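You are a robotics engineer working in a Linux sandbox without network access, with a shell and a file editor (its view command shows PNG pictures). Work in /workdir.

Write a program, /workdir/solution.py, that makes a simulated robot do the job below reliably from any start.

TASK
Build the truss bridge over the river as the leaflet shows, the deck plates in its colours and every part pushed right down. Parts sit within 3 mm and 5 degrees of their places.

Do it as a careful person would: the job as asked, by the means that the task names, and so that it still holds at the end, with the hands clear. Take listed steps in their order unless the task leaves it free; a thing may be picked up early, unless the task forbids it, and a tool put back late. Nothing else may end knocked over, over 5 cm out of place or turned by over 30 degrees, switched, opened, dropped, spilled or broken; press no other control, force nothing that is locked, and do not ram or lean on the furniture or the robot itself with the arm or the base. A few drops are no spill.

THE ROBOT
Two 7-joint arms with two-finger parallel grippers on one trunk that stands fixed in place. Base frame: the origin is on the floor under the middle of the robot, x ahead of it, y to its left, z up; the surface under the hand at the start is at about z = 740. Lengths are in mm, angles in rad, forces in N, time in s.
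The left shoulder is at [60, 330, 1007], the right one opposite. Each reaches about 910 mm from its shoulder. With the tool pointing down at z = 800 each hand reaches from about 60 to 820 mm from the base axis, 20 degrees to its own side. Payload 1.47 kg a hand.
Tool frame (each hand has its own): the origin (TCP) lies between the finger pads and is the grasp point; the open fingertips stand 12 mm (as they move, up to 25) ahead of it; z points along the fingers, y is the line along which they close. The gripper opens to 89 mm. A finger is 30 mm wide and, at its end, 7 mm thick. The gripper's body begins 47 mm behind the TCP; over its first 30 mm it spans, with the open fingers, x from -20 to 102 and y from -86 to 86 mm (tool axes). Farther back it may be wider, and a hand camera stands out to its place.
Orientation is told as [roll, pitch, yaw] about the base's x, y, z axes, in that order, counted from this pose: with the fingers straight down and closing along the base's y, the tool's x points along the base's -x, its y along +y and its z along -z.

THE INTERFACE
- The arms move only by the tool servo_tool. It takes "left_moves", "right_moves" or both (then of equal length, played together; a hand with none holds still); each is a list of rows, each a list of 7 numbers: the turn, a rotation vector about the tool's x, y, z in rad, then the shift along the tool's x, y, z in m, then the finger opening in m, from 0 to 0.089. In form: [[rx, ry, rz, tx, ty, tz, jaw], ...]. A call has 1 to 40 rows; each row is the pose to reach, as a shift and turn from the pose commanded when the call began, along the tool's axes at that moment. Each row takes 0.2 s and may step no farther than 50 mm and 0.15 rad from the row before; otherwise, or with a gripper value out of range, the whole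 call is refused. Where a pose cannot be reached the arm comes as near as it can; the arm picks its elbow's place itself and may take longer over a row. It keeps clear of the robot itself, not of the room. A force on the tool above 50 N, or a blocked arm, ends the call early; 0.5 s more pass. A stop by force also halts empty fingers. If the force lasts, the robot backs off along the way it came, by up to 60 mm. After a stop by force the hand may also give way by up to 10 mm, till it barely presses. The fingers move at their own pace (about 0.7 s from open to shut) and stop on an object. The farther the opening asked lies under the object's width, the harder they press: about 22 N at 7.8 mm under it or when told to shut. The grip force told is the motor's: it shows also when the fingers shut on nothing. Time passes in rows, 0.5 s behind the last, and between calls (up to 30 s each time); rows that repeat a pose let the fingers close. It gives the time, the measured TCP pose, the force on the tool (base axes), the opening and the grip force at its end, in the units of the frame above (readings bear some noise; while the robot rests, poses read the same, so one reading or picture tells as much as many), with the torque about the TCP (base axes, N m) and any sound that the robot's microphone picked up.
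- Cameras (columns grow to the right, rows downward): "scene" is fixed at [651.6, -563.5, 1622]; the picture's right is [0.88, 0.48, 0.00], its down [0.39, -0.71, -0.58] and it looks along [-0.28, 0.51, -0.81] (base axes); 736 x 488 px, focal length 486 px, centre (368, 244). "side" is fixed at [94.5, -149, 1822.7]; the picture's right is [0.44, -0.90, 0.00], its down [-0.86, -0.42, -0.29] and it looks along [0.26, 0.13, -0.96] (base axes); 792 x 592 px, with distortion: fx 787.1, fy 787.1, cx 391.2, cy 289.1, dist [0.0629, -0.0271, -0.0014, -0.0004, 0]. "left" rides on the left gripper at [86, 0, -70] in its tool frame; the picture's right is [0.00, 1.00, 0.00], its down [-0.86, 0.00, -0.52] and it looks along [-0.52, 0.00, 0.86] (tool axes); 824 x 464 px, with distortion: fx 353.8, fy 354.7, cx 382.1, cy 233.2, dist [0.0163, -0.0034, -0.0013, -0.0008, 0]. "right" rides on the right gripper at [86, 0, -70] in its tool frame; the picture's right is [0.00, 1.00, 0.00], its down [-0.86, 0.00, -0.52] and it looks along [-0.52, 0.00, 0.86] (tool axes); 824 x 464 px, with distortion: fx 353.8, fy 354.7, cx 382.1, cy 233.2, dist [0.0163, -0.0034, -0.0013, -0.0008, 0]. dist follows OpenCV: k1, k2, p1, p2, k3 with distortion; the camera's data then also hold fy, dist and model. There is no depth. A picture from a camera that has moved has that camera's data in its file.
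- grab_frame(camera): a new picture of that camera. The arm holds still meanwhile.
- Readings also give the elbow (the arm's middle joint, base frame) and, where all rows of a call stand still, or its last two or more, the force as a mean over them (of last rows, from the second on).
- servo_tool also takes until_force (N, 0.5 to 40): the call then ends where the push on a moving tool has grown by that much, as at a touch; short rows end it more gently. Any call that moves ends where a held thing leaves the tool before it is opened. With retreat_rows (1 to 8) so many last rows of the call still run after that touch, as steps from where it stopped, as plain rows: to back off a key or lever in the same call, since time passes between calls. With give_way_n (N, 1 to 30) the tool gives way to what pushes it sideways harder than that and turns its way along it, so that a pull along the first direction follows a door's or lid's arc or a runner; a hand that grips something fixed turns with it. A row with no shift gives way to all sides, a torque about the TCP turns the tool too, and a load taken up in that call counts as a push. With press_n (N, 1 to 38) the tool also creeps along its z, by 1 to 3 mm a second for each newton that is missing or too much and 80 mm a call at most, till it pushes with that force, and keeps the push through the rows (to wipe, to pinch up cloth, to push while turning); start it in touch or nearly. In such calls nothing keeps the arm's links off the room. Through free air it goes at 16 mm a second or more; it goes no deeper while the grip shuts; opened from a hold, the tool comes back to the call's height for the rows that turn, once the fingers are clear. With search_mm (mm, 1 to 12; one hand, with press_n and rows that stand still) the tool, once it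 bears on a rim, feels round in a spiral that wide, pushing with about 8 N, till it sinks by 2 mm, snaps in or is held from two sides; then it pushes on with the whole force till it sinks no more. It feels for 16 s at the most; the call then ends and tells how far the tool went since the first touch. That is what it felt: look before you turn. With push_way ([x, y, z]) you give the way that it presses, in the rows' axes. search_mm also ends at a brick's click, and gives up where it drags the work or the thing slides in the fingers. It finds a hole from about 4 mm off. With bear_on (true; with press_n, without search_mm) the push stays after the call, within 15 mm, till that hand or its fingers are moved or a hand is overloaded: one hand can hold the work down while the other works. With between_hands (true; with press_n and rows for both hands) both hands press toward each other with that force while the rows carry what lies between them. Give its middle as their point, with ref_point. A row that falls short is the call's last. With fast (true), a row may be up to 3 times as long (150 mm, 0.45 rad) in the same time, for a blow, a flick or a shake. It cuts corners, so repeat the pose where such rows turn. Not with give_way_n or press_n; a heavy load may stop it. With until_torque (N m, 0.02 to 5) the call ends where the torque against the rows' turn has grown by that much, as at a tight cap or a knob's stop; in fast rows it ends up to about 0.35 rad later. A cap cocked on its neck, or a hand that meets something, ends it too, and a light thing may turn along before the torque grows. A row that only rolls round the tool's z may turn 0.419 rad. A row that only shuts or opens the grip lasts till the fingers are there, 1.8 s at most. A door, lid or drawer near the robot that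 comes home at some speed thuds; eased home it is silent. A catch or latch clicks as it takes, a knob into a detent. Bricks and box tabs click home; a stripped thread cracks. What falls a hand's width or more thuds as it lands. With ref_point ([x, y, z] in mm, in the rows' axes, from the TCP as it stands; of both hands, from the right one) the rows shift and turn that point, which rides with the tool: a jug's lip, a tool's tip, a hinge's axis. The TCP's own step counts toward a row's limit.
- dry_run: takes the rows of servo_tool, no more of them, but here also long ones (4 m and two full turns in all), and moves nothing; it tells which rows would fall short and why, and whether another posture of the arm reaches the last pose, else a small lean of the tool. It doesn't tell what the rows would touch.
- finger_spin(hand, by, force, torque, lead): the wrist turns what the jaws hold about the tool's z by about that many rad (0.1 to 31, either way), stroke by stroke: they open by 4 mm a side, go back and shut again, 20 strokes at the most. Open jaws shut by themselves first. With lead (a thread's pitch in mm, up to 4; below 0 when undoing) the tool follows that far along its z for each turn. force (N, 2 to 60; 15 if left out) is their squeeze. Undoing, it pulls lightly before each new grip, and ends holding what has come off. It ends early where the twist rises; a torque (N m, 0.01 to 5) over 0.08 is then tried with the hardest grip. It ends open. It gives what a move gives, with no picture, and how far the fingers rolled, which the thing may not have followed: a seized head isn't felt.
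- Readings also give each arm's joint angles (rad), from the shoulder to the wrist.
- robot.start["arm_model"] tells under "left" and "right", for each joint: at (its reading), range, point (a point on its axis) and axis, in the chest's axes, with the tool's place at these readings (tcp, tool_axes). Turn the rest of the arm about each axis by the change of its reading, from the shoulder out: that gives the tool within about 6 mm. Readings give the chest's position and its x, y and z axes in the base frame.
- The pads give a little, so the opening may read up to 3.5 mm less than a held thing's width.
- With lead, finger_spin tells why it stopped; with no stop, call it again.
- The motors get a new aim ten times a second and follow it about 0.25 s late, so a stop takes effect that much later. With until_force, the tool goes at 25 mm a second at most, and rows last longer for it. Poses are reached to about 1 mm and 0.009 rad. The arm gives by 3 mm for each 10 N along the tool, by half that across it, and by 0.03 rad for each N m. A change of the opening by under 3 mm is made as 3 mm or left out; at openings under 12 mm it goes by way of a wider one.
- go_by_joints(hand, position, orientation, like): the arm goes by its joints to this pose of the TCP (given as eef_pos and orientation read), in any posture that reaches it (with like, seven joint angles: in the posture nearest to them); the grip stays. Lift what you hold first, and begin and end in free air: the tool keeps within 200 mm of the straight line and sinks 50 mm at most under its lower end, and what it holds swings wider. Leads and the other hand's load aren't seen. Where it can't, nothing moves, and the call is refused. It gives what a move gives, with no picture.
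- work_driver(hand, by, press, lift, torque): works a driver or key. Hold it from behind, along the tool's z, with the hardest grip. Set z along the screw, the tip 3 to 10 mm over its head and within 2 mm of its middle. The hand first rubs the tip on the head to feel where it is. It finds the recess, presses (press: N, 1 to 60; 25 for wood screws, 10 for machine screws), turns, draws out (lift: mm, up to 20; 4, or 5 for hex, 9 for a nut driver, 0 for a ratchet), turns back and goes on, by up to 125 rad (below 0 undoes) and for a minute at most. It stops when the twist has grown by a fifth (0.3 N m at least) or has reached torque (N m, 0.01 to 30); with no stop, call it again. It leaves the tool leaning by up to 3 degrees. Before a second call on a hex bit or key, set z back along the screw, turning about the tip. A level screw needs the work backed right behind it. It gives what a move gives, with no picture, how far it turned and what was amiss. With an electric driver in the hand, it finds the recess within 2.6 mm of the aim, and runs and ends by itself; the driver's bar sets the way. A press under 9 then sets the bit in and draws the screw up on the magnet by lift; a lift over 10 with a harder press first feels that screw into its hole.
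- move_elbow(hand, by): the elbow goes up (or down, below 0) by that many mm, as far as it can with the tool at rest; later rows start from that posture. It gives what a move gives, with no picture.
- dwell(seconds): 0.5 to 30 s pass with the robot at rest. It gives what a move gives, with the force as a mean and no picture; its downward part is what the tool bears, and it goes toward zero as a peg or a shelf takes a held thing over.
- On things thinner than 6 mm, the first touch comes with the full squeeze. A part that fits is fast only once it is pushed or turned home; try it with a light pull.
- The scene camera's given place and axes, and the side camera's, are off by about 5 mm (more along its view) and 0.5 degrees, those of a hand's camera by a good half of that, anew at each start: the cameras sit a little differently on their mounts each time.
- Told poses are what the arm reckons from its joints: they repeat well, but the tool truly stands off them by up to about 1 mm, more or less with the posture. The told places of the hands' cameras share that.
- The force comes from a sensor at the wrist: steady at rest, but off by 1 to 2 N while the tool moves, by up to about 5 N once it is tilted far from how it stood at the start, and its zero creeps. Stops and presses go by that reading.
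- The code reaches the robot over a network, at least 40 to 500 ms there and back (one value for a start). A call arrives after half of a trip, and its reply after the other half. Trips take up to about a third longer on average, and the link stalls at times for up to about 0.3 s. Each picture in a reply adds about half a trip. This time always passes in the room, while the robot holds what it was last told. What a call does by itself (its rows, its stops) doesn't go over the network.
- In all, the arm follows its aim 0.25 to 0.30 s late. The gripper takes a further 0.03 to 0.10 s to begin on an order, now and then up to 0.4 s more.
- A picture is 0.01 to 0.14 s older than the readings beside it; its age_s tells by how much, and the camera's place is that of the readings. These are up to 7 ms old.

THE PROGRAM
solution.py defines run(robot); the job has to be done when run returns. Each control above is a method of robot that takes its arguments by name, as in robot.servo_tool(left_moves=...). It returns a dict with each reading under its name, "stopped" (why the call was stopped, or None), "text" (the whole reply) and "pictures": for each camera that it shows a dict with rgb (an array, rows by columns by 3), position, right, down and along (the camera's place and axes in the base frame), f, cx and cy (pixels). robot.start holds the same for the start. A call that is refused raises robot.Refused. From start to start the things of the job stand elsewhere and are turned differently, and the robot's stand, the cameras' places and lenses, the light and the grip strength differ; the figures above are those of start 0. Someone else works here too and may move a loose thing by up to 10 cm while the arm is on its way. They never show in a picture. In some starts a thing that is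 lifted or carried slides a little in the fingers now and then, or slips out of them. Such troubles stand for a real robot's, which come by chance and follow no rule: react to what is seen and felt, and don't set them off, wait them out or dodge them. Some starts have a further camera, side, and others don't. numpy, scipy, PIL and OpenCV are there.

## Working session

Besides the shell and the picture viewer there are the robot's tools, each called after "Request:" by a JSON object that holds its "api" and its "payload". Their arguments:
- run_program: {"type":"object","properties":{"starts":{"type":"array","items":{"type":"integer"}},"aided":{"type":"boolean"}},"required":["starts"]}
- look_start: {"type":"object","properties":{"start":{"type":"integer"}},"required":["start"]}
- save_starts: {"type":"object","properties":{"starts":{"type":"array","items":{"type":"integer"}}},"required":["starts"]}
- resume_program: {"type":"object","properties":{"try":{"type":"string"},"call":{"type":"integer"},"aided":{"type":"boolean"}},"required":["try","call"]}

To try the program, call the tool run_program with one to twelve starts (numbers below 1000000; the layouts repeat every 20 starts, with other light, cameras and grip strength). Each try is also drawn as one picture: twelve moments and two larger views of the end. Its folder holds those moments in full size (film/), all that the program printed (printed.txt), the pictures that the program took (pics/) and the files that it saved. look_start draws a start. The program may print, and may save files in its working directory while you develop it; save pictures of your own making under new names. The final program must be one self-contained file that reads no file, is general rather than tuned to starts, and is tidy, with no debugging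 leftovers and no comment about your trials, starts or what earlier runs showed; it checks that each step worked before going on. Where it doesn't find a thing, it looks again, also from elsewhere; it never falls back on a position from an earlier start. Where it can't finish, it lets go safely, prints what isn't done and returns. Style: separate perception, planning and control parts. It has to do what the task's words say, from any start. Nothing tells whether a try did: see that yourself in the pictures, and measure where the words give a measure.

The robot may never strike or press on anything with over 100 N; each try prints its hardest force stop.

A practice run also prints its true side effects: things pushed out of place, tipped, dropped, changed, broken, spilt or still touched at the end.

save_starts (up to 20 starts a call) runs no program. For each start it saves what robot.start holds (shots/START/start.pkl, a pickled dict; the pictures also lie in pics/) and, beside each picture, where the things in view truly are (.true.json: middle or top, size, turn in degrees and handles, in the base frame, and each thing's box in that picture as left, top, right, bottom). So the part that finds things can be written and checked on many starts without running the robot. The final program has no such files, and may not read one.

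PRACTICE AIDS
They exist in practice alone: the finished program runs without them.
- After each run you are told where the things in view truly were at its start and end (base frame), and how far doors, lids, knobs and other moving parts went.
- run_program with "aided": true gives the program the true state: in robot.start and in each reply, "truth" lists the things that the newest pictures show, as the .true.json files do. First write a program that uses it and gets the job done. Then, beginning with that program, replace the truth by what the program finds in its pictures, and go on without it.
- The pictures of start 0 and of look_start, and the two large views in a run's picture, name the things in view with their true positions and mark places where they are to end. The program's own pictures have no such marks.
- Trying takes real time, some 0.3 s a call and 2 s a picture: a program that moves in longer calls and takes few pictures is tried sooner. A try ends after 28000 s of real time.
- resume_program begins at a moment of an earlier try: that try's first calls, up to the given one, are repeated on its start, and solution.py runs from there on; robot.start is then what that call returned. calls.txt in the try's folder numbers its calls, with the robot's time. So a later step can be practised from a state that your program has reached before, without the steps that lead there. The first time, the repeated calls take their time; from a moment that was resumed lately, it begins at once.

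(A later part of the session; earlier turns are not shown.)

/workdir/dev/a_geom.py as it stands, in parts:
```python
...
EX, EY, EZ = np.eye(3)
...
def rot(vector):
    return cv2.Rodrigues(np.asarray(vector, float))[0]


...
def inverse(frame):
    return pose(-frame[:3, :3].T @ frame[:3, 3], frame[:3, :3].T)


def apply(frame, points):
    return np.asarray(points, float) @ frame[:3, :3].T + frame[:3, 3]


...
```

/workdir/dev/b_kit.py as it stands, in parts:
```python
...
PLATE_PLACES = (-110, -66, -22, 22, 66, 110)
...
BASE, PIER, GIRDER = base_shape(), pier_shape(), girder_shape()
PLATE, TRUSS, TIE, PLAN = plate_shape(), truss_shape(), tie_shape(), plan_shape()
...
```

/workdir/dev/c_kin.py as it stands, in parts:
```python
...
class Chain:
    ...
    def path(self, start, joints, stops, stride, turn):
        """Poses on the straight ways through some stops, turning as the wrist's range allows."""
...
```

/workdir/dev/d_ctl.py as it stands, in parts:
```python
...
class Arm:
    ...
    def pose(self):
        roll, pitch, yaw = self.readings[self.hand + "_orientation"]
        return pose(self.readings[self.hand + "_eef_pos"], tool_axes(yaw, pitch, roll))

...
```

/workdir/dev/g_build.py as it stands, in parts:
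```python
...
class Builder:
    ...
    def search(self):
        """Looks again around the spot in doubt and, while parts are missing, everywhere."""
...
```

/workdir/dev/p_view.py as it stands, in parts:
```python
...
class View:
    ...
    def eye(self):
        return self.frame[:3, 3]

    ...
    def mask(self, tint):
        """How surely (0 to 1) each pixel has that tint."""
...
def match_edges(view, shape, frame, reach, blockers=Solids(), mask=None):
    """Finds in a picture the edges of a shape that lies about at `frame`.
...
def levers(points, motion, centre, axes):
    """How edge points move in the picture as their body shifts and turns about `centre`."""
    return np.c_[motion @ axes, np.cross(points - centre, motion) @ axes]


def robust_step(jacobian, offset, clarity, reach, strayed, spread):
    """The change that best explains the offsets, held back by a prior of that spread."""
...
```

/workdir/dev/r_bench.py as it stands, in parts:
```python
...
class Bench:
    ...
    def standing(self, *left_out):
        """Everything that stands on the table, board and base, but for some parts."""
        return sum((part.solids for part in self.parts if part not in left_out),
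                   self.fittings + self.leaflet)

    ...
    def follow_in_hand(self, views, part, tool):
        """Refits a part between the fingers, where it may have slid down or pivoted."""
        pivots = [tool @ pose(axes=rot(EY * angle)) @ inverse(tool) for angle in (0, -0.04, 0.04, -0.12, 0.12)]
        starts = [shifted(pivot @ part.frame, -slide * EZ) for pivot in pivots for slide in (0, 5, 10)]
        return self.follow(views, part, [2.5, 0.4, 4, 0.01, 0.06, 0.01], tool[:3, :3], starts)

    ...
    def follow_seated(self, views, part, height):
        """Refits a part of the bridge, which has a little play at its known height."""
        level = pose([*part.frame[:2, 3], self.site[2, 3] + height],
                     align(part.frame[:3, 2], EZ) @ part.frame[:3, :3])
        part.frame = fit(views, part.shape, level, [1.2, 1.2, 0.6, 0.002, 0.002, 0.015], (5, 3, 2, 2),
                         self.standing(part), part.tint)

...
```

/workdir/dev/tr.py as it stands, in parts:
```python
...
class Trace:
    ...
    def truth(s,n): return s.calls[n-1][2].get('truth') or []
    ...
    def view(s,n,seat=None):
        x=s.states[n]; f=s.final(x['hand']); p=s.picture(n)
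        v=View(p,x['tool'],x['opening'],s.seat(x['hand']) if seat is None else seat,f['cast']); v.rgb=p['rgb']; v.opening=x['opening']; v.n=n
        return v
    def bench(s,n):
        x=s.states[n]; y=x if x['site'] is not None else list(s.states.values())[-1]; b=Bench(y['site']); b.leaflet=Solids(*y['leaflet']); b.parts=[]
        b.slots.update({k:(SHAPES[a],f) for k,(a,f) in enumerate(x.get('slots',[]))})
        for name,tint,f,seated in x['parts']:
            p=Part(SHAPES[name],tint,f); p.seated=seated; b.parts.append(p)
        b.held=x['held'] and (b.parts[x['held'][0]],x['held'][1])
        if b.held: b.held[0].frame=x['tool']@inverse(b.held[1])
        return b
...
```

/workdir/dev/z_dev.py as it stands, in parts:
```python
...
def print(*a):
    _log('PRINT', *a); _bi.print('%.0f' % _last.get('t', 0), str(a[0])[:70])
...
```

```bash
cd /workdir && sed -n '173,201p' runs/021_start331/out.txt | cut -c1-210; python - <<'E'
import sys; sys.path.insert(0,'/workdir/dev')
from tr import *
T=Trace('021_start331'); last=None
for n in T.states:
    if 185<n<285:
        p=[(t['centre'],t['tilt']) for t in T.truth(n) if t['name']=='deck plate' and abs(t['centre'][0]-520)<15 and t['centre'][2]>800]
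        if p: print(n,p)
E
```

```text
 554.3 #230 Drag left red plate at [807.4 302.1 745.6] tilt 0.0 | err [1.4 2.1 0.6] truetilt 0 pick [807.5 302.1 779.1] [0.42, -0.31, -0.85] jaw 0 None
 567.1 #232    elbow [0.08, -0.65, -0.39, 2.48, -0.24, 1.29, -1.74] [-0.1, -0.62, -0.25, 2.48, -0.15, 1.26, -1.83]
 576.1 #235   confirm True 0.86 red plate at [805.9 299.9 745.6] tilt 0.0 | err [-0.1 -0.1  0.6] truetilt 0
 587.4 #238   pressed {} [31.2 30.6 -0.1] F [-0.2, -1.2, 4.9]
 589.7 #239 Move left red plate at [837.6 331.9 745.6] tilt 0.0 | err [-1.4  1.9  0.6] truetilt 0 pick [831.7 331.8 768.1] [0.26, 0.0, -0.97] jaw 59 None
 602.8 #241   confirm True 0.88 red plate at [839.8 331.3 745.6] tilt 0.0 | err [0.8 1.3 0.6] truetilt 0
 609.9 #245   follow True 0.81 red plate at [839.2 331.7 744.9] tilt 0.5 | err [ 0.2 -0.3 -0.1] truetilt 0
 612.8 #246   picked 50.0 28.2 to [489.1 309.7 756.6]
 615.3 #247    TXT left hand out of reach, approached as far as the arm can: row 5 (row 5: the arm is stretched; short by 16.0 mm and 0.0 rad)
 625.8 #251   follow True 0.85 red plate at [488.3 308.7 785.3] tilt 2.5 | err [ 0.3 -0.3  0.3] truetilt 3
 631.7 #253   lowered -1.2 F [0.4, -0.1, 0.8] off [ 0.3 -0.1 -1.2] [-0.2  0.1  0.2]
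 638.4 #258   confirm True 0.79 red plate at [489.1 309.9 756.6] tilt 0.0 | err [ 0.1 -0.1  0.6] truetilt 0
 638.4 #258 Move left red plate at [489.1 309.9 756.6] tilt 0.0 | err [ 0.1 -0.1  0.6] truetilt 0 pick [489.1 309.9 776. ] [0.0, 0.0, -1.0] jaw 68 the red plate at (-110, 0) on the base
 646.0 #261   confirm True 0.88 red plate at [489.1 309.5 756.6] tilt 0.0 | err [ 0.1 -0.5  0.6] truetilt 0
 653.1 #265   follow True 0.78 red plate at [488.4 309.3 756. ] tilt 0.5 | err [-0.6  0.3  0. ] truetilt 0
 656.1 #266   picked 50.3 27.8 to [519.9 168.6 820.7]
 660.2 #268   follow True 0.78 red plate at [519.2 168.6 850.9] tilt 0.1 | err [-0.8 -0.4 -1.1] truetilt 0
 660.2 #268    seated wood girder at [520.5  58.4 814.6] tilt 0.0 | err [ 0.5 -3.6  0.6] truetilt 0
 665.2 #270   lowered 9.3 F [0.5, 0.0, 0.4] off [0.1 0.2 9.3] [0.1 0.1 0. ]
 670.8 #271    STOP stopped in row 3 (left hand): it sank and bears again, or is held from two sides; the commanded pose is now the measured one
 670.8 #271    TXT the left tool went since the first touch: [-2.7, 3.3, -10.4]
 670.8 #271   pressed {'search_mm': 3} [ -2.2   3.1 -10.8] F [0.6, 0.1, 1.4]
 672.0 #272   centred [ 2.1 -2.   1.5] [ 1.6 -1.   0.1] F [-0.2, 0.2, 0.6]
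 673.6 #273   pressed {'slant': 0.4} [ 0.2 -0.2 -0.1] F [-1.2, 1.2, 11.6]
 673.6 #274   follow True 0.81 red plate at [519.2 170.9 820.1] tilt 0.3 | err [-0.8 -0.1  0.1] truetilt 0
 673.6 #274   seats True [[-0.3, 2.4, -0.4], [-0.3, 2.5, -0.4]]
 681.6 #279   follow True 0.86 red plate at [519.4 170.4 820.3] tilt 0.1 | err [-0.6  0.4  0.3] truetilt 0
 681.6 #279   seats True [[-0.1, 2.1, -0.2], [-0.1, 2.0, -0.3]]
 681.6 #279    seated red plate at [519.4 170.4 820.3] tilt 0.0 | err [-0.6  0.4  0.3] truetilt 0
187 [([520.0, 127.0, 820.0], 0), ([521.0, 84.0, 820.0], 0), ([520.0, 40.0, 820.0], 0)]
191 [([520.0, 127.0, 820.0], 0), ([521.0, 84.0, 820.0], 0), ([520.0, 40.0, 820.0], 0)]
195 [([520.0, 127.0, 820.0], 0), ([521.0, 84.0, 820.0], 0), ([520.0, 40.0, 820.0], 0)]
198 [([520.0, 127.0, 820.0], 0), ([521.0, 84.0, 820.0], 0), ([520.0, 40.0, 820.0], 0), ([517.0, -3.0, 848.0], 1)]
203 [([520.0, 127.0, 820.0], 0), ([520.0, 84.0, 820.0], 0), ([520.0, 40.0, 820.0], 0), ([520.0, -4.0, 820.0], 0)]
206 [([520.0, 127.0, 820.0], 0), ([520.0, 84.0, 820.0], 0), ([520.0, 40.0, 820.0], 0), ([519.0, -4.0, 820.0], 0)]
208 [([520.0, 127.0, 820.0], 0), ([520.0, 84.0, 820.0], 0), ([520.0, 40.0, 820.0], 0), ([519.0, -4.0, 820.0], 0)]
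211 [([520.0, 127.0, 820.0], 0), ([520.0, 84.0, 820.0], 0), ([520.0, 40.0, 820.0], 0), ([519.0, -4.0, 820.0], 0)]
215 [([520.0, 127.0, 820.0], 0), ([520.0, 84.0, 820.0], 0), ([520.0, 40.0, 820.0], 0), ([519.0, -4.0, 820.0], 0)]
219 [([520.0, -48.0, 849.0], 0), ([520.0, 127.0, 820.0], 0), ([520.0, 84.0, 820.0], 0), ([520.0, 40.0, 820.0], 0), ([519.0, -4.0, 820.0], 0)]
225 [([520.0, -49.0, 820.0], 0), ([520.0, 127.0, 820.0], 0), ([520.0, 84.0, 820.0], 0), ([520.0, 40.0, 820.0], 0), ([519.0, -5.0, 820.0], 0)]
228 [([520.0, -49.0, 820.0], 0), ([520.0, 127.0, 820.0], 0), ([520.0, 84.0, 820.0], 0), ([520.0, 40.0, 820.0], 0), ([519.0, -5.0, 820.0], 0)]
230 [([520.0, -49.0, 820.0], 0), ([520.0, 127.0, 820.0], 0), ([520.0, 84.0, 820.0], 0), ([520.0, 40.0, 820.0], 0), ([519.0, -5.0, 820.0], 0)]
235 [([520.0, -49.0, 820.0], 0), ([520.0, 127.0, 820.0], 0), ([520.0, 84.0, 820.0], 0), ([520.0, 40.0, 820.0], 0), ([519.0, -5.0, 820.0], 0)]
241 [([520.0, -49.0, 820.0], 0), ([520.0, 127.0, 820.0], 0), ([520.0, 84.0, 820.0], 0), ([520.0, 40.0, 820.0], 0), ([519.0, -5.0, 820.0], 0)]
245 [([520.0, -49.0, 820.0], 0), ([520.0, 127.0, 820.0], 0), ([520.0, 84.0, 820.0], 0), ([520.0, 40.0, 820.0], 0), ([519.0, -5.0, 820.0], 0)]
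251 [([520.0, -49.0, 820.0], 0), ([520.0, 127.0, 820.0], 0), ([520.0, 84.0, 820.0], 0), ([520.0, 40.0, 820.0], 0), ([519.0, -5.0, 820.0], 0)]
256 [([520.0, -49.0, 820.0], 0), ([520.0, 127.0, 820.0], 0), ([520.0, 84.0, 820.0], 0), ([520.0, 40.0, 820.0], 0), ([519.0, -5.0, 820.0], 0)]
258 [([520.0, -49.0, 820.0], 0), ([520.0, 127.0, 820.0], 0), ([520.0, 84.0, 820.0], 0), ([520.0, 40.0, 820.0], 0), ([519.0, -5.0, 820.0], 0)]
261 [([520.0, -49.0, 820.0], 0), ([520.0, 127.0, 820.0], 0), ([520.0, 84.0, 820.0], 0), ([520.0, 40.0, 820.0], 0), ([519.0, -5.0, 820.0], 0)]
265 [([520.0, -49.0, 820.0], 0), ([520.0, 127.0, 820.0], 0), ([520.0, 84.0, 820.0], 0), ([520.0, 40.0, 820.0], 0), ([519.0, -5.0, 820.0], 0)]
268 [([520.0, -49.0, 820.0], 0), ([520.0, 127.0, 820.0], 0), ([520.0, 84.0, 820.0], 0), ([520.0, 40.0, 820.0], 0), ([519.0, -5.0, 820.0], 0), ([520.0, 169.0, 852.0], 0)]
274 [([520.0, -49.0, 820.0], 0), ([519.0, 122.0, 828.0], 5), ([520.0, 83.0, 820.0], 0), ([519.0, 39.0, 820.0], 0), ([519.0, -5.0, 820.0], 0), ([520.0, 171.0, 820.0], 0)]
277 [([520.0, -49.0, 820.0], 0), ([519.0, 122.0, 828.0], 5), ([520.0, 83.0, 820.0], 0), ([519.0, 39.0, 820.0], 0), ([519.0, -5.0, 820.0], 0), ([520.0, 170.0, 820.0], 0)]
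279 [([520.0, -49.0, 820.0], 0), ([519.0, 122.0, 828.0], 5), ([520.0, 83.0, 820.0], 0), ([519.0, 39.0, 820.0], 0), ([519.0, -5.0, 820.0], 0), ([520.0, 170.0, 820.0], 0)]
281 [([520.0, -49.0, 820.0], 0), ([519.0, 122.0, 828.0], 5), ([520.0, 83.0, 820.0], 0), ([519.0, 39.0, 820.0], 0), ([519.0, -5.0, 820.0], 0), ([520.0, 170.0, 820.0], 0)]
```

```bash
cd /workdir && cat dev/tr.py && cat dev/p_view.py && sed -n 1,60p dev/b_kit.py
```

```text
# offline access to traces:  from tr import *;  T=Trace('009_start101')
import sys,os,glob,pickle,numpy as np,cv2,time
sys.path.insert(0,'/workdir/dev'); sys.path.insert(0,'/workdir')
from data import code,draw,draw_solids,G,true_pose,NAME
from mont import mont
exec(code('a_geom','b_shape','b_kit','p_view','q_find','r_bench','c_kin','e_plan','d_ctl','g_build'),globals()); G.update(globals())
np.set_printoptions(precision=2,suppress=True,linewidth=190)
SHAPES={s.name:s for s in (BASE,PIER,GIRDER,PLATE,TRUSS,TIE)}
class Trace:
    def __init__(s,run):
        s.dir=f'/workdir/runs/{run}'; s.start,s.calls,st=pickle.load(open(s.dir+'/trace.pkl','rb')); s.states={x['call']:x for x in st}
        s.files=sorted([f for f in glob.glob(s.dir+'/pics/*.png') if not os.path.basename(f).startswith('000')],key=lambda f:int(os.path.basename(f).split('_')[0]))
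        s.file=dict(zip(s.states,s.files))
    def picture(s,n):
        p=dict(next(iter(s.calls[n-1][2]['pictures'].values()))); p['rgb']=cv2.imread(s.file[n])[:,:,::-1]; return p
    def truth(s,n): return s.calls[n-1][2].get('truth') or []
    def final(s,hand): return [x for x in s.states.values() if x['hand']==hand][-1]
    def seat(s,hand):
        f=s.final(hand)
        if 'seat' in f: return f['seat']
        if hand not in s.__dict__:
            N=[n for n in s.states if s.states[n]['hand']==hand][:5]; p=s.picture(N[0])
            seat=inverse(s.states[N[0]]['tool'])@pose(p['position'],Rotation.from_matrix(np.array([p[k] for k in('right','down','along')]).T).as_matrix())
            s.__dict__[hand]=calibrate([s.view(n,seat) for n in N[1:]],seat,list(s.states.values())[-1]['site'])
        return s.__dict__[hand][0]
    def view(s,n,seat=None):
        x=s.states[n]; f=s.final(x['hand']); p=s.picture(n)
        v=View(p,x['tool'],x['opening'],s.seat(x['hand']) if seat is None else seat,f['cast']); v.rgb=p['rgb']; v.opening=x['opening']; v.n=n
        return v
    def bench(s,n):
        x=s.states[n]; y=x if x['site'] is not None else list(s.states.values())[-1]; b=Bench(y['site']); b.leaflet=Solids(*y['leaflet']); b.parts=[]
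        b.slots.update({k:(SHAPES[a],f) for k,(a,f) in enumerate(x.get('slots',[]))})
        for name,tint,f,seated in x['parts']:
            p=Part(SHAPES[name],tint,f); p.seated=seated; b.parts.append(p)
        b.held=x['held'] and (b.parts[x['held'][0]],x['held'][1])
        if b.held: b.held[0].frame=x['tool']@inverse(b.held[1])
        return b
    def chains(s):
        S=s.start; return {h:Chain(S['arm_model'][h],pose(S['chest position'],np.array(S['chest axes']).T)) for h in HANDS}
    def show(s,n,k=1,marks=True):
        v=s.view(n); b=s.bench(n)
        im=draw(v,[(p.shape,p.frame) for p in b.parts]+[(BASE,b.site)] if marks else [],k,blockers=b.standing().grown(-0.3))
        cv2.putText(im,f'#{n}',(5,18),0,0.6,(0,255,255),2); return im
if __name__=='__main__':   # tr.py run marks cols scale n...
    T=Trace(sys.argv[1]); mont([T.show(int(n),float(sys.argv[4]),sys.argv[2]=='1') for n in sys.argv[5:]],'/workdir/v/a.png',int(sys.argv[3]))


# ----------------------------------------------------------------------------
# Perception: pictures and the fitting of shapes to their edges
# ----------------------------------------------------------------------------

# Each tint is a region of log(red / green), log(blue / green), bounded by lines.
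TINTS = {
    "red": [(1, 0, 0.55)],
    "yellow": [(-0.7, -0.7, 0.3), (1, 0, -0.17)],
    "blue": [(-0.7, 0.7, 0.25), (0, 1, 0.08)],
    "green": [(-1, 0, 0.15), (0, -1, 0.18)],
    "wood": [(0.7, -0.7, 0.12), (0.7, 0.7, -0.34), (-1, 0, -0.58), (1, 0, -0.1)],
}


class View:
    """One picture from a hand's camera, which has its seat in the frame of the tool."""

    def __init__(self, picture, tool, opening, seat, cast=None):
        self.tool, self.frame = tool, tool @ seat
        self.focal = np.array([picture["f"], picture.get("fy", picture["f"])])
        self.centre = np.array([picture["cx"], picture["cy"]]) - 0.5
        self.distortion = np.array(picture.get("dist", np.zeros(5)), float)
        self.tone = cv2.GaussianBlur(np.asarray(picture["rgb"], np.float32), (0, 0), 0.7)
        self.size = np.array(self.tone.shape[1::-1])
        self.chroma = np.log((self.tone[..., ::2] + 8) / (self.tone[..., 1:2] + 8))
        self.cast = np.median(self.chroma[::8, ::8], (0, 1)) if cast is None else cast
        self.blockers = fingers(opening).grown(1).moved(tool)
        self.masks = {}

    @property
    def eye(self):
        return self.frame[:3, 3]

    def project(self, points):
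        local = (points - self.eye) @ self.frame[:3, :3]
        flat = np.clip(local[..., :2] / np.maximum(local[..., 2:], 1.0), -2, 2)
        x, y = flat[..., 0], flat[..., 1]
        k1, k2, p1, p2, k3 = self.distortion
        r2 = x * x + y * y
        gain = 1 + r2 * (k1 + r2 * (k2 + r2 * k3))
        bent = np.stack([x * gain + 2 * p1 * x * y + p2 * (r2 + 2 * x * x),
                         y * gain + 2 * p2 * x * y + p1 * (r2 + 2 * y * y)], -1)
        return bent * self.focal + self.centre

    def on_level(self, pixels, z):
        """Where the rays through these pixels meet a level plane."""
        matrix = np.vstack([np.c_[np.diag(self.focal), self.centre], EZ])
        flat = cv2.undistortPoints(np.reshape(pixels, (-1, 1, 2)).astype(float), matrix,
                                   self.distortion)[:, 0]
        rays = np.c_[flat, np.ones(len(flat))] @ self.frame[:3, :3].T
        return self.eye + rays * (z - self.eye[2]) / np.minimum(rays[:, 2:], -0.05)

    def shows(self, points, border=3):
        pixels = self.project(points)
        inside = ((pixels > border) & (pixels < self.size - 1 - border)).all(-1)
        return inside & ((points - self.eye) @ self.frame[:3, 2] > 10) & \
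            ~self.blockers.hide(points, self.eye)

    def mask(self, tint):
        """How surely (0 to 1) each pixel has that tint."""
        if tint not in self.masks:
            red, blue = np.moveaxis(self.chroma - self.cast, 2, 0)
            overexposed = self.tone[..., 0] > 248
            red = np.where(overexposed, np.maximum(red, np.minimum(-0.8 * blue, 0.15)), red)
            inside = np.min([a * red + b * blue - limit for a, b, limit in TINTS[tint]], 0)
            self.masks[tint] = np.clip(0.5 + inside / 0.1, 0, 1).astype(np.float32)
        return self.masks[tint]

    def covered(self, solids):
        """The pixels on which some solids appear."""
        image = np.zeros(self.size[::-1], np.uint8)
        for corners in solids.corners():
            cv2.fillConvexPoly(image, cv2.convexHull(self.project(corners).astype(np.int32)), 1)
        return image > 0


def sample(image, pixels):
    grid = np.asarray(pixels, np.float32).reshape(len(pixels), -1, 2)
    values = cv2.remap(image, grid, None, cv2.INTER_LINEAR, borderMode=cv2.BORDER_REPLICATE)
    return values.reshape(pixels.shape[:-1] + image.shape[2:])


def edge_normals(view, points, along, outward):
    """Edge points in a picture: their pixels, the way across the edge (outward in an
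    outline), their motion that way per mm of shift, and which lie in the outline."""
    pixels = view.project(points)
    motion = (view.project(points[:, None] + 0.1 * np.eye(3)) - pixels[:, None]) / 0.1
    normal = unit(np.einsum("ni,nij->nj", along, motion))[:, ::-1] * [1, -1]
    leaving = np.einsum("ni,nij,nj->n", outward, motion, normal)
    normal[leaving < 0] *= -1
    return pixels, normal, np.einsum("nij,nj->ni", motion, normal), leaving != 0


def match_edges(view, shape, frame, reach, blockers=Solids(), mask=None):
    """Finds in a picture the edges of a shape that lies about at `frame`.

    Gives the edge points, how each moves across its edge per mm of shift, how far
    off (px) the edge was found, and how clear it is (0 to 1).
    """
    pixel_size = np.linalg.norm(frame[:3, 3] - view.eye) / view.focal[0]
    points, along, outward = shape.edges(frame, view.eye, creases=reach < 3 or reach * pixel_size < 2.3)
    shown = view.shows(points) & ~blockers.hide(points, view.eye)
    points = points[shown]
    if not len(points):
        return points, points, np.zeros(0), np.zeros(0)
    pixels, normal, motion, outline = edge_normals(view, points, along[shown], outward[shown])
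    tangent = normal[:, ::-1] * [1, -1]

    steps = np.arange(-2 * reach - 4, 2 * reach + 5) / 2
    line = pixels[:, None] + normal[:, None] * steps[:, None]
    profile = sum(sample(view.tone, line + k * tangent[:, None]) for k in (-1.2, 0, 1.2)) / 3
    slope = np.linalg.norm(profile[:, 5:-3] - profile[:, 3:-5], axis=2)
    slope /= np.sqrt(profile[:, 4:-4].mean(2) / 128 + 0.1)
    merit = np.sqrt(slope) * np.exp(-0.5 * (steps[4:-4] / (0.6 * reach)) ** 2)
    fitting = np.ones_like(merit)
    if mask is not None:
        own = sample(mask, line)
        before, after = own[:, :-8], own[:, 8:]
        fitting = 0.2 + 0.8 * np.where(outline[:, None], before * (1 - after), np.maximum(before, after))
    peaks = (slope[:, 1:-1] >= slope[:, :-2]) & (slope[:, 1:-1] > slope[:, 2:])
    best = np.argmax((merit * fitting)[:, 1:-1] * peaks, 1) + 1
    before, at, after = (slope[np.arange(len(best)), best + k] for k in (-1, 0, 1))
    offset = steps[4:-4][best] + np.clip((after - before) / (4 * (2 * at - before - after) + 1e-6), -0.5, 0.5)
    clarity = peaks.any(1) * fitting[np.arange(len(best)), best] * at ** 2 / (at ** 2 + 8 ** 2)
    return points, motion, offset, clarity


def levers(points, motion, centre, axes):
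    """How edge points move in the picture as their body shifts and turns about `centre`."""
    return np.c_[motion @ axes, np.cross(points - centre, motion) @ axes]


def robust_step(jacobian, offset, clarity, reach, strayed, spread):
    """The change that best explains the offsets, held back by a prior of that spread."""
    step, stiffness = np.zeros(len(spread)), 1 / np.square(spread)
    for scale in np.geomspace(reach, max(0.4, reach / 5), 5):
        weight = clarity / (1 + ((offset - jacobian @ step) / scale) ** 2) ** 2 / 1.5
        step = np.linalg.solve((jacobian.T * weight) @ jacobian + np.diag(stiffness),
                               (jacobian.T * weight) @ offset - stiffness * strayed)
    return step


def fit(views, shape, frame, spread, reaches, blockers=Solids(), tint=None, axes=np.eye(3)):
    """Refines a pose. `spread` is its uncertainty along and about the given axes."""
    strayed = np.zeros(6)
    for reach in reaches:
        found = [match_edges(view, shape, frame, reach, blockers, tint and view.mask(tint))
                 for view in views]
        points, motion, offset, clarity = map(np.concatenate, zip(*found))
        step = robust_step(levers(points, motion, frame[:3, 3], axes), offset, clarity,
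                           reach, strayed, spread)
        strayed += step
        frame = pose(frame[:3, 3] + axes @ step[:3], rot(axes @ step[3:]) @ frame[:3, :3])
    return frame


def support(views, shape, frame, blockers=Solids()):
    """The share of a shape's visible edge points that the pictures bear out.

    Lengthwise and crosswise edges count alike, so that any long strip does not pass.
    """
    found = [match_edges(view, shape, frame, 2, blockers) for view in views]
    _, motion, offset, clarity = map(np.concatenate, zip(*found))
    lengthwise = np.abs(unit(motion) @ frame[:3, 0]) < 0.05
    matched = clarity * np.exp(-offset ** 2 / np.maximum(1.5, 0.25 * np.square(motion).sum(1)))
    return np.mean([(matched[group].sum() + 1) / (group.sum() + 3)
                    for group in (lengthwise, ~lengthwise)])


def fit_seat(views, seat, frame):
    """Fits a hand camera's seat together with the pose of the base, whose height is known."""
    spread = [4, 4, 4, 0.01, 0.01, 0.01, 10, 10, 0.05, 0.003, 0.003, 0.05]
    strayed = np.zeros(12)
    for reach in (14, 10, 6, 4, 3, 2, 2):
        rows = []
        for view in views:
            view.frame = view.tool @ seat
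            points, motion, offset, clarity = match_edges(view, BASE, frame, reach)
            rows.append((np.c_[-levers(points, motion, view.eye, view.frame[:3, :3]),
                               levers(points, motion, frame[:3, 3], frame[:3, :3])], offset, clarity))
        step = robust_step(*map(np.concatenate, zip(*rows)), reach, strayed, spread)
        strayed += step
        seat, frame = nudged(seat, step[:6]), nudged(frame, step[6:])
    return support(views, BASE, frame), seat, frame


def calibrate(views, seat, frame):
    """The seat and the base's pose that the pictures bear out best, and how well they do."""
    worth, seat, frame = max((fit_seat(views, seat, shifted(frame, shift))
                              for shift in grid(*[range(-16, 17, 8)] * 2, [0])), key=lambda item: item[0])
    return worth, seat, pose(frame[:3, 3], align(frame[:3, 2], EZ) @ frame[:3, :3])


# ----------------------------------------------------------------------------
# The kit. A part's x runs along it, its y across it and its z up as it is built in.
# ----------------------------------------------------------------------------

TABLE_HEIGHT = 740.0
BOARD_THICKNESS = 11.0
PIER_PLACES = (-105, 105)
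PLATE_PLACES = (-110, -66, -22, 22, 66, 110)
TRUSS_PLACES = (-31, 31)
TIE_PLACES = (-75, 0, 75)
PLATE_TINTS = ("red", "yellow", "blue")
PLAN_SCALE = 0.578
PLAN_ON_LEAFLET = pose(axes=rot(EX * np.pi / 3)) @ pose((98, 48, 0))


def base_shape():
    shape = Shape("base", (320, 110, 14), 5.0)
    shape.solids = Solids(pose(), shape.size / 2)
    shape.slot(0, 7, 320, 110)
    for x in (-80, 80):
        shape.line(np.array([x, -55, 7]), np.array([x, 55, 7]), EZ, EZ)
    for x in PIER_PLACES:
        shape.slot(x, 7, 16, 52)
    return shape


def pier_shape():
    shape = Shape("pier", (88, 32, 40), 2.0)
    shape.box((0, 0, 0), shape.size)
    shape.box((0, 0, -24.5), (50, 14, 9))
    shape.peg(20 * EZ, 9, 3.0)
    for x in TRUSS_PLACES:
        shape.slot(x, 20, 9, 23)
    return shape


def girder_shape():
    shape = Shape("girder", (270, 46, 10), 4.0)
    shape.box((0, 0, 0), shape.size)
    for x in PIER_PLACES:
        shape.hole(x, 0, 3.2, 10)
    for x, y in itertools.product(PLATE_PLACES, (-14, 14)):
        shape.peg(np.array([x, y, 5]), 8)
    return shape


def plate_shape():
    shape = Shape("plate", (42, 50, 10), 1.5)
    shape.box((0, 0, 0), shape.size)
    for y in (-14, 14):
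        shape.hole(0, y, 2.9, 10)
    return shape


def truss_shape():
    shape = Shape("truss", (270, 6, 75), 2.5)
    for k in range(8):
        shape.box((32 * (k - 3.5), 0, 0), (71, 2, 9), (-1) ** k * np.arctan2(56, 32))
```

```bash
cd /workdir && for r in runs/021_start* runs/017_start3{03,05,06,08,09,10,11,14,16}; do echo -n "${r:5} "; awk '/seated wood girder/{match($0,/err \[[^]]*\]/); e=substr($0,RSTART+5,RLENGTH-6); split(e,a," "); pend=sprintf("%.1f/%.1f",a[1],a[2]); next} /lowered/{if(pend!=""){printf "%s%s ",pend,($4>2.5?"*":"")}; pend=""} /Move/{pend=""}' $r/out.txt; echo; done
```

```text
021_start322 0.4/-0.6 0.3/0.1 -0.4/-0.1 0.4/-0.3 0.3/-0.5 0.0/-0.3 
021_start324 0.2/0.7 -0.1/0.3 -0.4/0.5 1.1/-0.2 0.8/0.2* 0.6/0.2 
021_start325 -0.2/0.1 0.3/0.0 -0.1/-0.4 -0.4/-0.3 -0.4/0.1 0.1/0.4 -0.9/0.4 
021_start326 0.4/0.5 0.9/0.3 0.2/0.2 0.3/0.5 0.5/0.7 0.4/0.1 
021_start327 -0.6/0.5 0.3/-0.2 0.3/0.7 -0.0/0.4 -0.6/0.1 0.5/0.1 
021_start328 0.3/0.2 -0.2/1.0 0.9/-0.4 0.3/-0.9 1.2/-0.8 0.4/-0.3 
021_start329 0.4/0.2 1.1/-0.1 0.3/0.2 0.9/0.0 1.2/-0.7 0.9/0.9 
021_start331 0.4/-0.0 -0.2/-1.2 0.2/-1.7* -0.4/-1.2 0.6/-3.4* 0.5/-3.6* 
021_start334 0.0/0.4 0.0/-0.1 0.8/0.1 -0.3/-0.4 -0.6/0.1 -0.1/-0.6 
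021_start335 0.3/0.1 0.3/0.1 0.5/0.6 0.2/0.3 0.2/-0.2* 0.3/-0.0 
021_start336 0.5/1.0 -0.7/0.6 0.3/0.4 0.4/0.4 0.9/-0.2 0.9/0.8 
021_start339 
017_start303 -0.2/0.9* 1.6/-0.2* 1.6/-0.8 0.7/-0.5 -0.0/-1.3 0.3/-0.4* 
017_start305 -0.1/-0.5 0.5/-0.3 0.5/-0.5 0.4/-0.4 0.3/0.5 0.4/-0.3 
017_start306 0.3/-0.8 0.4/0.4 0.3/-0.8 0.4/-0.2 0.6/-0.7 -0.6/-0.3 
017_start308 -0.4/0.4 -1.1/0.3 -0.4/1.0 -1.5/1.3* 0.6/3.4* 1.4/3.0* 1.4/-0.3 -0.1/0.2 
017_start309 -0.1/0.2 0.2/0.3 0.3/-0.2 0.7/0.5 0.1/0.9 -0.0/-0.0 
017_start310 0.2/-0.1 -0.4/0.8 0.1/0.5 -0.5/0.1 -0.0/-0.8 -0.1/0.5 
017_start311 0.0/-0.9 0.5/-0.3 -0.3/0.5 0.1/0.1 0.0/0.2* 0.2/-0.8 
017_start314 1.0/-0.3 -0.7/-0.4 -0.6/-0.2 0.6/1.0 0.5/-0.5 0.2/-0.7 
017_start316 0.2/-0.7 0.9/1.1 1.1/0.3 -0.5/-1.1 -0.4/-1.0 -0.3/0.6 
```

```bash
cd /workdir && python dev/tr.py 021_start331 1 2 1 176 219 268 274
```

```text
(no output)
```

View /workdir/v/a.png

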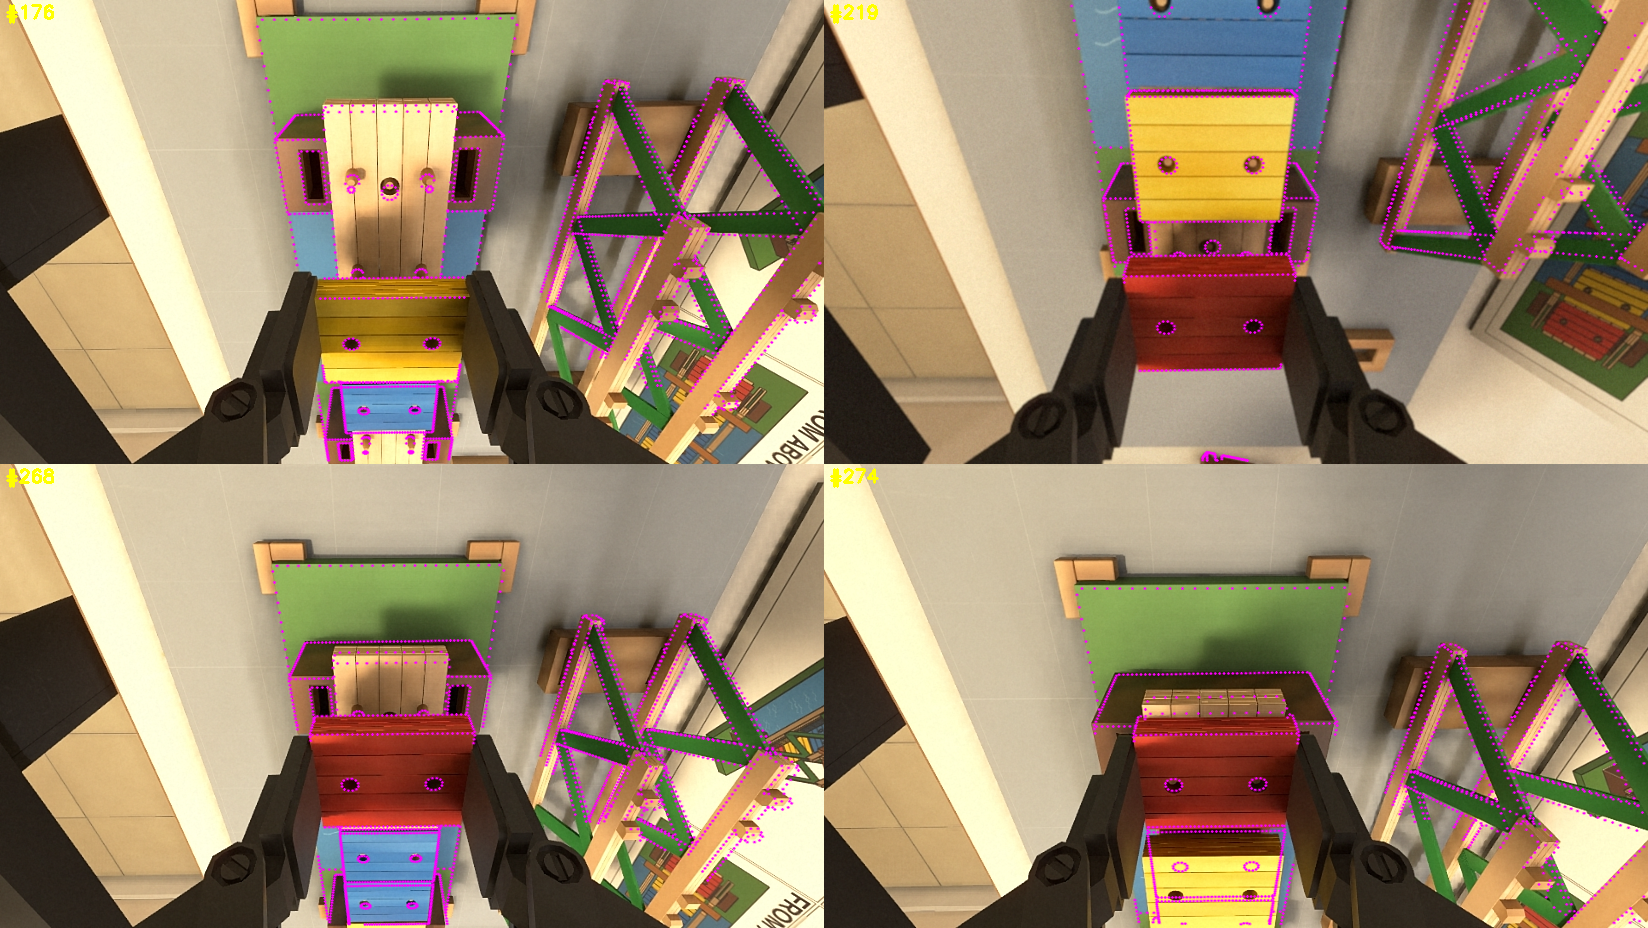

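```bash
cd /workdir && export OMP_NUM_THREADS=1 OPENBLAS_NUM_THREADS=1 && cat > v/k1.py <<'E'
import sys,re; sys.path.insert(0,'/workdir/dev')
from tr import *
def nominal(b,p):
    l=apply(inverse(b.site),p.frame[:3,3])
    if p.shape is PIER: return pose((105*np.sign(l[0]),0,27),rot(EZ*np.pi/2))
    if p.shape is GIRDER: return pose((0,0,52))
    return pose((min(PLATE_PLACES,key=lambda x:abs(x-l[0])),0,62))
def joint(views,b,group,frame,spread,reaches):
    strayed=np.zeros(6)
    for reach in reaches:
        found=[match_edges(v,p.shape,frame@rel,reach,b.standing(p),v.mask(p.tint)) for v in views for p,rel in group]
        pts,mo,off,cl=map(np.concatenate,zip(*found))
        step=robust_step(levers(pts,mo,frame[:3,3],np.eye(3)),off,cl,reach,strayed,spread); strayed+=step
        frame=pose(frame[:3,3]+step[:3],rot(step[3:])@frame[:3,:3])
    return frame
out=[]
for run in sorted(sum((glob.glob(f'runs/{p}_start*') for p in sys.argv[1:]),[])):
    T=Trace(run[5:]); txt=open(run+'/out.txt').read().split('\n')
    for i,l in enumerate(txt[:-1]):
        if 'seated wood girder' in l and ('lowered' in txt[i+1] or 'lowered' in txt[min(i+2,len(txt)-1)]):
            n=int(re.search(r'#(\d+)',l)[1]); b=T.bench(n); v=T.view(n)
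            if not b.held or b.held[0].shape is not PLATE: continue
            g=[p for p in b.parts if p.shape is GIRDER][0]; tr=[t for t in T.truth(n) if 'girder' in t['name']]
            if not tr: continue
            tr=np.array(tr[0]['centre'][:2]); seated=[p for p in b.parts if p.seated]; keep={p:p.frame for p in seated}
            b.follow_in_hand([v],b.held[0],v.tool)
            b.follow_seated([v],g,52); A=g.frame[:2,3]-tr
            g.frame=b.site@nominal(b,g); N=g.frame[:2,3]-tr; b.follow_seated([v],g,52); B=g.frame[:2,3]-tr; gB=g.frame
            g.frame=b.site@nominal(b,g)
            grp=[(p,inverse(nominal(b,g))@nominal(b,p)) for p in seated]
            f=joint([v],b,grp,g.frame,[1.2,1.2,.6,.002,.002,.015],(5,3,2,2)); C=f[:2,3]-tr
            f=joint([v],b,[x for x in grp if x[0].shape is not PIER],g.frame,[1.2,1.2,.6,.002,.002,.015],(5,3,2,2)); C2=f[:2,3]-tr
            g.frame=gB; ds=[]
            for p in seated:
                if p is not g: b.follow_seated([v],p,nominal(b,p)[2,3])
                ds.append((p.frame-b.site@nominal(b,p))[:2,3])
            D=N+np.median(ds,0)
            out.append((run[5:],n,A,N,B,C,C2,D))
E_=np.array([o[2:] for o in out]); print(len(out))
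for k,nm in enumerate('A N B C C2 D'.split()):
    e=E_[:,k]; print(nm,'mean',e.mean(0),'rms',np.sqrt((e**2).mean(0)),'max',np.abs(e).max(0),'n>1.5',(np.abs(e)>1.5).sum(0),'n>2',(np.abs(e)>2).sum(0))
for o in out:
    if np.abs(np.array(o[2:])[[0,2,3,4,5]]).max()>2: print(o[0],o[1],*[x.round(1) for x in o[2:]])
E
(python v/k1.py 021 013 > v/k1a.txt 2>&1 & python v/k1.py 017 012 > v/k1b.txt 2>&1; wait); cat v/k1a.txt v/k1b.txt
```

```text
131
A mean [ 0.16 -0.06] rms [0.46 0.68] max [1.24 3.61] n>1.5 [0 3] n>2 [0 2]
N mean [-0.46 -0.13] rms [0.99 0.83] max [2.34 2.22] n>1.5 [20  9] n>2 [5 2]
B mean [-0.13 -0.08] rms [0.67 0.67] max [2.47 2.33] n>1.5 [7 7] n>2 [1 4]
C mean [-0.   -0.05] rms [0.63 0.76] max [2.1  1.98] n>1.5 [5 5] n>2 [1 0]
C2 mean [0.07 0.04] rms [0.64 0.64] max [2.12 1.96] n>1.5 [2 6] n>2 [1 0]
D mean [ 0.04 -0.01] rms [0.48 0.59] max [1.49 1.59] n>1.5 [0 3] n>2 [0 0]
013_start200 270 [-0.2  1.2] [-1.8 -0.9] [-1.9 -2.2] [0.  1.1] [0.2 0.9] [0. 1.]
013_start204 180 [-0.4 -0. ] [-2.3 -1.2] [-1.5 -2. ] [-0.5 -0.6] [-0.7 -2. ] [-0.7 -0.6]
013_start204 199 [-0.4 -0.3] [-2.3 -1.2] [-2.5 -2. ] [-2.1 -0.3] [-1.3 -0.3] [-0.6 -0.9]
013_start212 261 [-0.8  0.5] [-2.2  0.1] [-1.   0.5] [-1.8  1. ] [-2.1 -0.6] [-1.  1.]
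021_start331 219 [ 0.6 -3.4] [-0.1 -2.2] [-0.3 -2.3] [-0.8 -1.9] [-0.7 -1.8] [-0.1 -1.6]
021_start331 268 [ 0.5 -3.6] [-0.1 -2.2] [-0.3 -0.7] [-0.5 -1.2] [-0.5 -0.8] [-0.3 -1.4]
124
A mean [0.11 0.06] rms [0.67 0.67] max [3.17 3.36] n>1.5 [4 2] n>2 [2 2]
N mean [-0.88 -0.01] rms [1.38 1.14] max [2.43 2.57] n>1.5 [49 24] n>2 [18 14]
B mean [-0.37  0.09] rms [0.99 0.93] max [2.22 3.47] n>1.5 [21 12] n>2 [6 7]
C mean [-0.12 -0.04] rms [0.8  0.83] max [2.37 1.96] n>1.5 [8 9] n>2 [2 0]
C2 mean [-0.04  0.1 ] rms [0.85 0.72] max [2.54 1.87] n>1.5 [12  6] n>2 [4 0]
D mean [-0.01 -0.01] rms [0.72 0.64] max [2.96 1.39] n>1.5 [4 0] n>2 [3 0]
012_start113 259 [ 0.4 -0.6] [0.3 1.8] [0.4 2.1] [0.5 0.3] [ 0.7 -0.1] [0.5 0.5]
012_start113 281 [-0.4  0.1] [-0.7  1.8] [-0.6  2.2] [0.8 0.7] [0.7 0.7] [0.2 1.1]
012_start113 302 [-0.3 -0.3] [-0.7  1.8] [-0.6  2. ] [-0.2  0.7] [ 0.4 -0.4] [-0.   0.4]
012_start116 194 [2.4 0.1] [ 1.3 -0.9] [ 1.4 -0.9] [-1.1  0.3] [-1.1  0.4] [2.7 0.2]
012_start116 217 [ 3.2 -0.1] [ 2.3 -0.9] [1.7 0.2] [0.4 0.2] [1.7 0.2] [3.  0.3]
012_start118 183 [-0.6  0.1] [-2.   0.1] [-2.2  0.1] [-0.2 -0.3] [ 0. -0.] [-0.4  0.1]
012_start121 232 [-0.4  0.3] [-2.1  1.3] [-2.2  1.3] [-1.4  0.1] [-1.3  1.1] [-0.4  0.2]
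012_start129 164 [-0.2  0.1] [-2.1  2.2] [-1.   3.5] [-1.7  1.6] [-1.8  1.6] [-1.   1.3]
012_start129 202 [-0.   0.1] [-2.1  2.2] [-2.1  1.7] [-2.4  1.8] [-2.5  1.7] [0.  0.5]
012_start129 223 [-0.1 -0.1] [-2.1  2.2] [-2.2  1.9] [-1.3  1. ] [-2.   1.8] [0.2 0.2]
017_start303 136 [ 1.6 -0.2] [ 2.4 -0.8] [ 1.6 -1.4] [ 2.1 -1. ] [ 1.6 -1.4] [ 2.  -0.8]
017_start306 280 [ 0.4 -0.2] [-0.7 -2.2] [ 0.  -2.1] [ 0.1 -1.6] [ 0.1 -1.6] [ 0.3 -0.7]
017_start306 323 [-0.6 -0.3] [-1.7 -2.2] [-1.4 -2.6] [-1.  -0.4] [-0.6 -0.6] [-1.  -0.4]
017_start308 258 [0.6 3.4] [-0.7  0.7] [0.2 0.7] [ 1.3 -0.1] [ 1.3 -0.1] [0.6 1.2]
017_start308 280 [1.4 3. ] [0.3 0.7] [0.6 0.5] [ 1.8 -0.4] [ 1.4 -0.2] [1.3 0.8]
017_start309 181 [ 0.3 -0.2] [1.  1.6] [0.8 2.6] [0.6 1.1] [0.9 1.8] [0.8 0.6]
017_start310 222 [-0.  -0.8] [-2.  -0.9] [-2.2 -0.8] [ 0.  -1.8] [ 0.7 -0.5] [-0.2 -1.3]
017_start311 270 [0.1 0.1] [-1.8  0.8] [-1.8  0.2] [-1.   0.4] [-2.2  0.4] [-0.2  0.1]
017_start311 291 [0.  0.2] [-1.8  0.8] [-1.8  0.3] [-1.4  0.6] [-2.5  0.7] [-0.2  0.3]
017_start314 185 [0.6 1. ] [-1.6 -0.3] [-2.2  1.1] [0.4 1. ] [-0.5  0.9] [0.5 1.1]
```

```bash
cd /workdir && awk '$1+0>985 && $1+0<1160' runs/021_start322/out.txt | cut -c1-230 | head -60
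```

```text
 987.0 #427   confirm True 0.82 wood tie at [ 250.3 -336.3  748.3] tilt 0.0 | err [ 0.3 -0.3  0.3] truetilt 0
 992.6 #431   follow True 0.69 wood tie at [ 249.4 -336.2  749.2] tilt 1.6 | err [-0.6 -0.2  1.2] truetilt 0
 994.7 #432   picked 12.1 27.9 to [ 340.7 -164.8  759.3]
1002.0 #435   follow True 0.77 wood tie at [ 340.7 -165.2  783.8] tilt 5.0 | err [ 1.7 -0.2 -0.2] truetilt 5
1006.6 #437   lowered -0.3 F [-1.9, -0.1, 0.9] off [ 0.8  0.8 -0.3] [-0.4 -0.  -0.4]
1011.4 #442   confirm True 0.77 wood tie at [ 339.8 -164.2  759.3] tilt 0.0 | err [-0.2  0.8  0.3] truetilt 0
1011.4 #442 Move right wood tie at [ 339.8 -164.2  759.3] tilt 0.0 | err [-0.2  0.8  0.3] truetilt 0 pick [ 339.8 -164.2  777.7] [-0.0, 0.0, -1.0] jaw 30 the tie at (75, 0) on the base
1013.7 #444   confirm True 0.82 wood tie at [ 340.2 -164.7  759.3] tilt 0.0 | err [0.2 0.3 0.3] truetilt 0
1020.9 #448 PRINT The fingers did not close on the tie.
1032.6 #455   confirm False 0.01 wood tie at [ 340.2 -164.7  759.3] tilt 0.0 | err [-28.8 -49.7   0.3] truetilt 0
1032.6 #455   candidates tie wood False 5s [('0.83', [369.0, -114.0, 759.0]), ('0.65', [369.0, -114.0, 759.0]), ('0.40', [369.0, -111.0, 755.0]), ('0.31', [369.0, -111.0, 755.0]), ('0.27', [533.0, 187.0, 770.0]), ('0.26', [533.0, 
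1032.6 #455   known wood tie at [319.  332.5 759.3] tilt 0.0 | err [0.  0.5 0.3] truetilt 0
1032.6 #455   known wood tie at [ 369.2 -114.1  759.1] tilt 2.6 | err [0.2 0.9 0.1] truetilt 0
1032.6 #455 Drag right wood tie at [ 369.2 -114.1  759.1] tilt 2.6 | err [0.2 0.9 0.1] truetilt 0 pick [ 369.3 -114.   795.9] [0.18, 0.49, -0.85] jaw 0 None
1044.8 #456    elbow [-0.29, -0.53, 0.6, 2.56, 0.33, 1.06, 1.12] [-0.08, -0.48, 0.41, 2.57, 0.21, 1.03, 1.22]
1047.3 #458   confirm True 0.80 wood tie at [ 369.6 -115.1  759.9] tilt 2.0 | err [ 0.6 -0.1  0.9] truetilt 0
1057.3 #461   pressed {} [  0.7 -43.9 -16. ] F [-3.8, 1.8, 6.0]
1059.1 #462 Move right wood tie at [ 369.7 -160.1  759.9] tilt 2.0 | err [  0.7 -45.1   0.9] truetilt 0 pick [ 369.7 -160.7  778.2] [-0.0, 0.04, -1.0] jaw 30 the tie at (75, 0) on the base
1063.4 #464   confirm False 0.01 wood tie at [ 369.7 -160.1  759.9] tilt 2.0 | err [  0.7 -45.1   0.9] truetilt 0
1063.4 #464 PRINT The tie is no longer where it was.
1077.1 #470   candidates tie wood False 3s [('0.80', [370.0, -115.0, 759.0]), ('0.64', [370.0, -115.0, 759.0]), ('0.38', [369.0, -111.0, 755.0]), ('0.33', [369.0, -111.0, 755.0]), ('0.23', [236.0, -214.0, 757.0]), ('0.22', [367.0,
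1077.1 #470   known wood tie at [319.  332.5 759.3] tilt 0.0 | err [0.  0.5 0.3] truetilt 0
1077.1 #470   known wood tie at [ 369.8 -114.6  759.3] tilt 0.0 | err [0.8 0.4 0.3] truetilt 0
1077.1 #470 Drag right wood tie at [ 369.8 -114.6  759.3] tilt 0.0 | err [0.8 0.4 0.3] truetilt 0 pick [ 369.9 -114.5  795.8] [0.19, 0.49, -0.85] jaw 0 None
1088.1 #472   confirm True 0.81 wood tie at [ 369.5 -114.8  759.9] tilt 2.1 | err [0.5 0.2 0.9] truetilt 0
1097.9 #475   pressed {} [ -0.2 -44.8 -14.4] F [-2.5, 0.1, 0.7]
1099.8 #476 Move right wood tie at [ 369.6 -159.8  759.9] tilt 2.1 | err [  0.6 -44.8   0.9] truetilt 0 pick [ 369.7 -160.4  778.2] [-0.0, 0.04, -1.0] jaw 30 the tie at (75, 0) on the base
1109.2 #479   confirm False 0.02 wood tie at [ 369.6 -159.8  759.9] tilt 2.1 | err [  0.6 -44.8   0.9] truetilt 0
1109.2 #479 PRINT The tie is no longer where it was.
1119.4 #485   candidates tie wood False 4s [('0.79', [369.0, -114.0, 759.0]), ('0.62', [369.0, -114.0, 759.0]), ('0.38', [369.0, -111.0, 756.0]), ('0.34', [369.0, -111.0, 756.0]), ('0.20', [370.0, -14.0, 883.0]), ('0.18', [203.0, 
1119.4 #485   known wood tie at [319.  332.5 759.3] tilt 0.0 | err [0.  0.5 0.3] truetilt 0
1119.4 #485   known wood tie at [ 369.5 -114.3  759.3] tilt 0.0 | err [0.5 0.7 0.3] truetilt 0
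1119.4 #485 Drag right wood tie at [ 369.5 -114.3  759.3] tilt 0.0 | err [0.5 0.7 0.3] truetilt 0 pick [ 369.5 -114.2  795.8] [0.19, 0.49, -0.85] jaw 0 None
1131.4 #486    elbow [-0.48, -0.46, 0.76, 2.47, 0.35, 1.04, 1.12] [-0.21, -0.38, 0.52, 2.48, 0.21, 1.01, 1.23]
1133.8 #488   confirm True 0.81 wood tie at [ 369.6 -114.9  759.9] tilt 2.1 | err [0.6 0.1 0.9] truetilt 0
1143.8 #491   pressed {} [ -0.3 -44.2 -16. ] F [-3.7, 2.4, 5.8]
1145.6 #492 Move right wood tie at [ 369.7 -159.9  759.9] tilt 2.1 | err [ -0.3 -43.9   0.9] truetilt 0 pick [ 376.2 -160.6  781.3] [-0.26, 0.03, -0.96] jaw 30 the tie at (75, 0) on the base
1150.2 #494   confirm False 0.01 wood tie at [ 369.7 -159.9  759.9] tilt 2.1 | err [ -0.3 -43.9   0.9] truetilt 0
1150.2 #494 PRINT The tie is no longer where it was.
```

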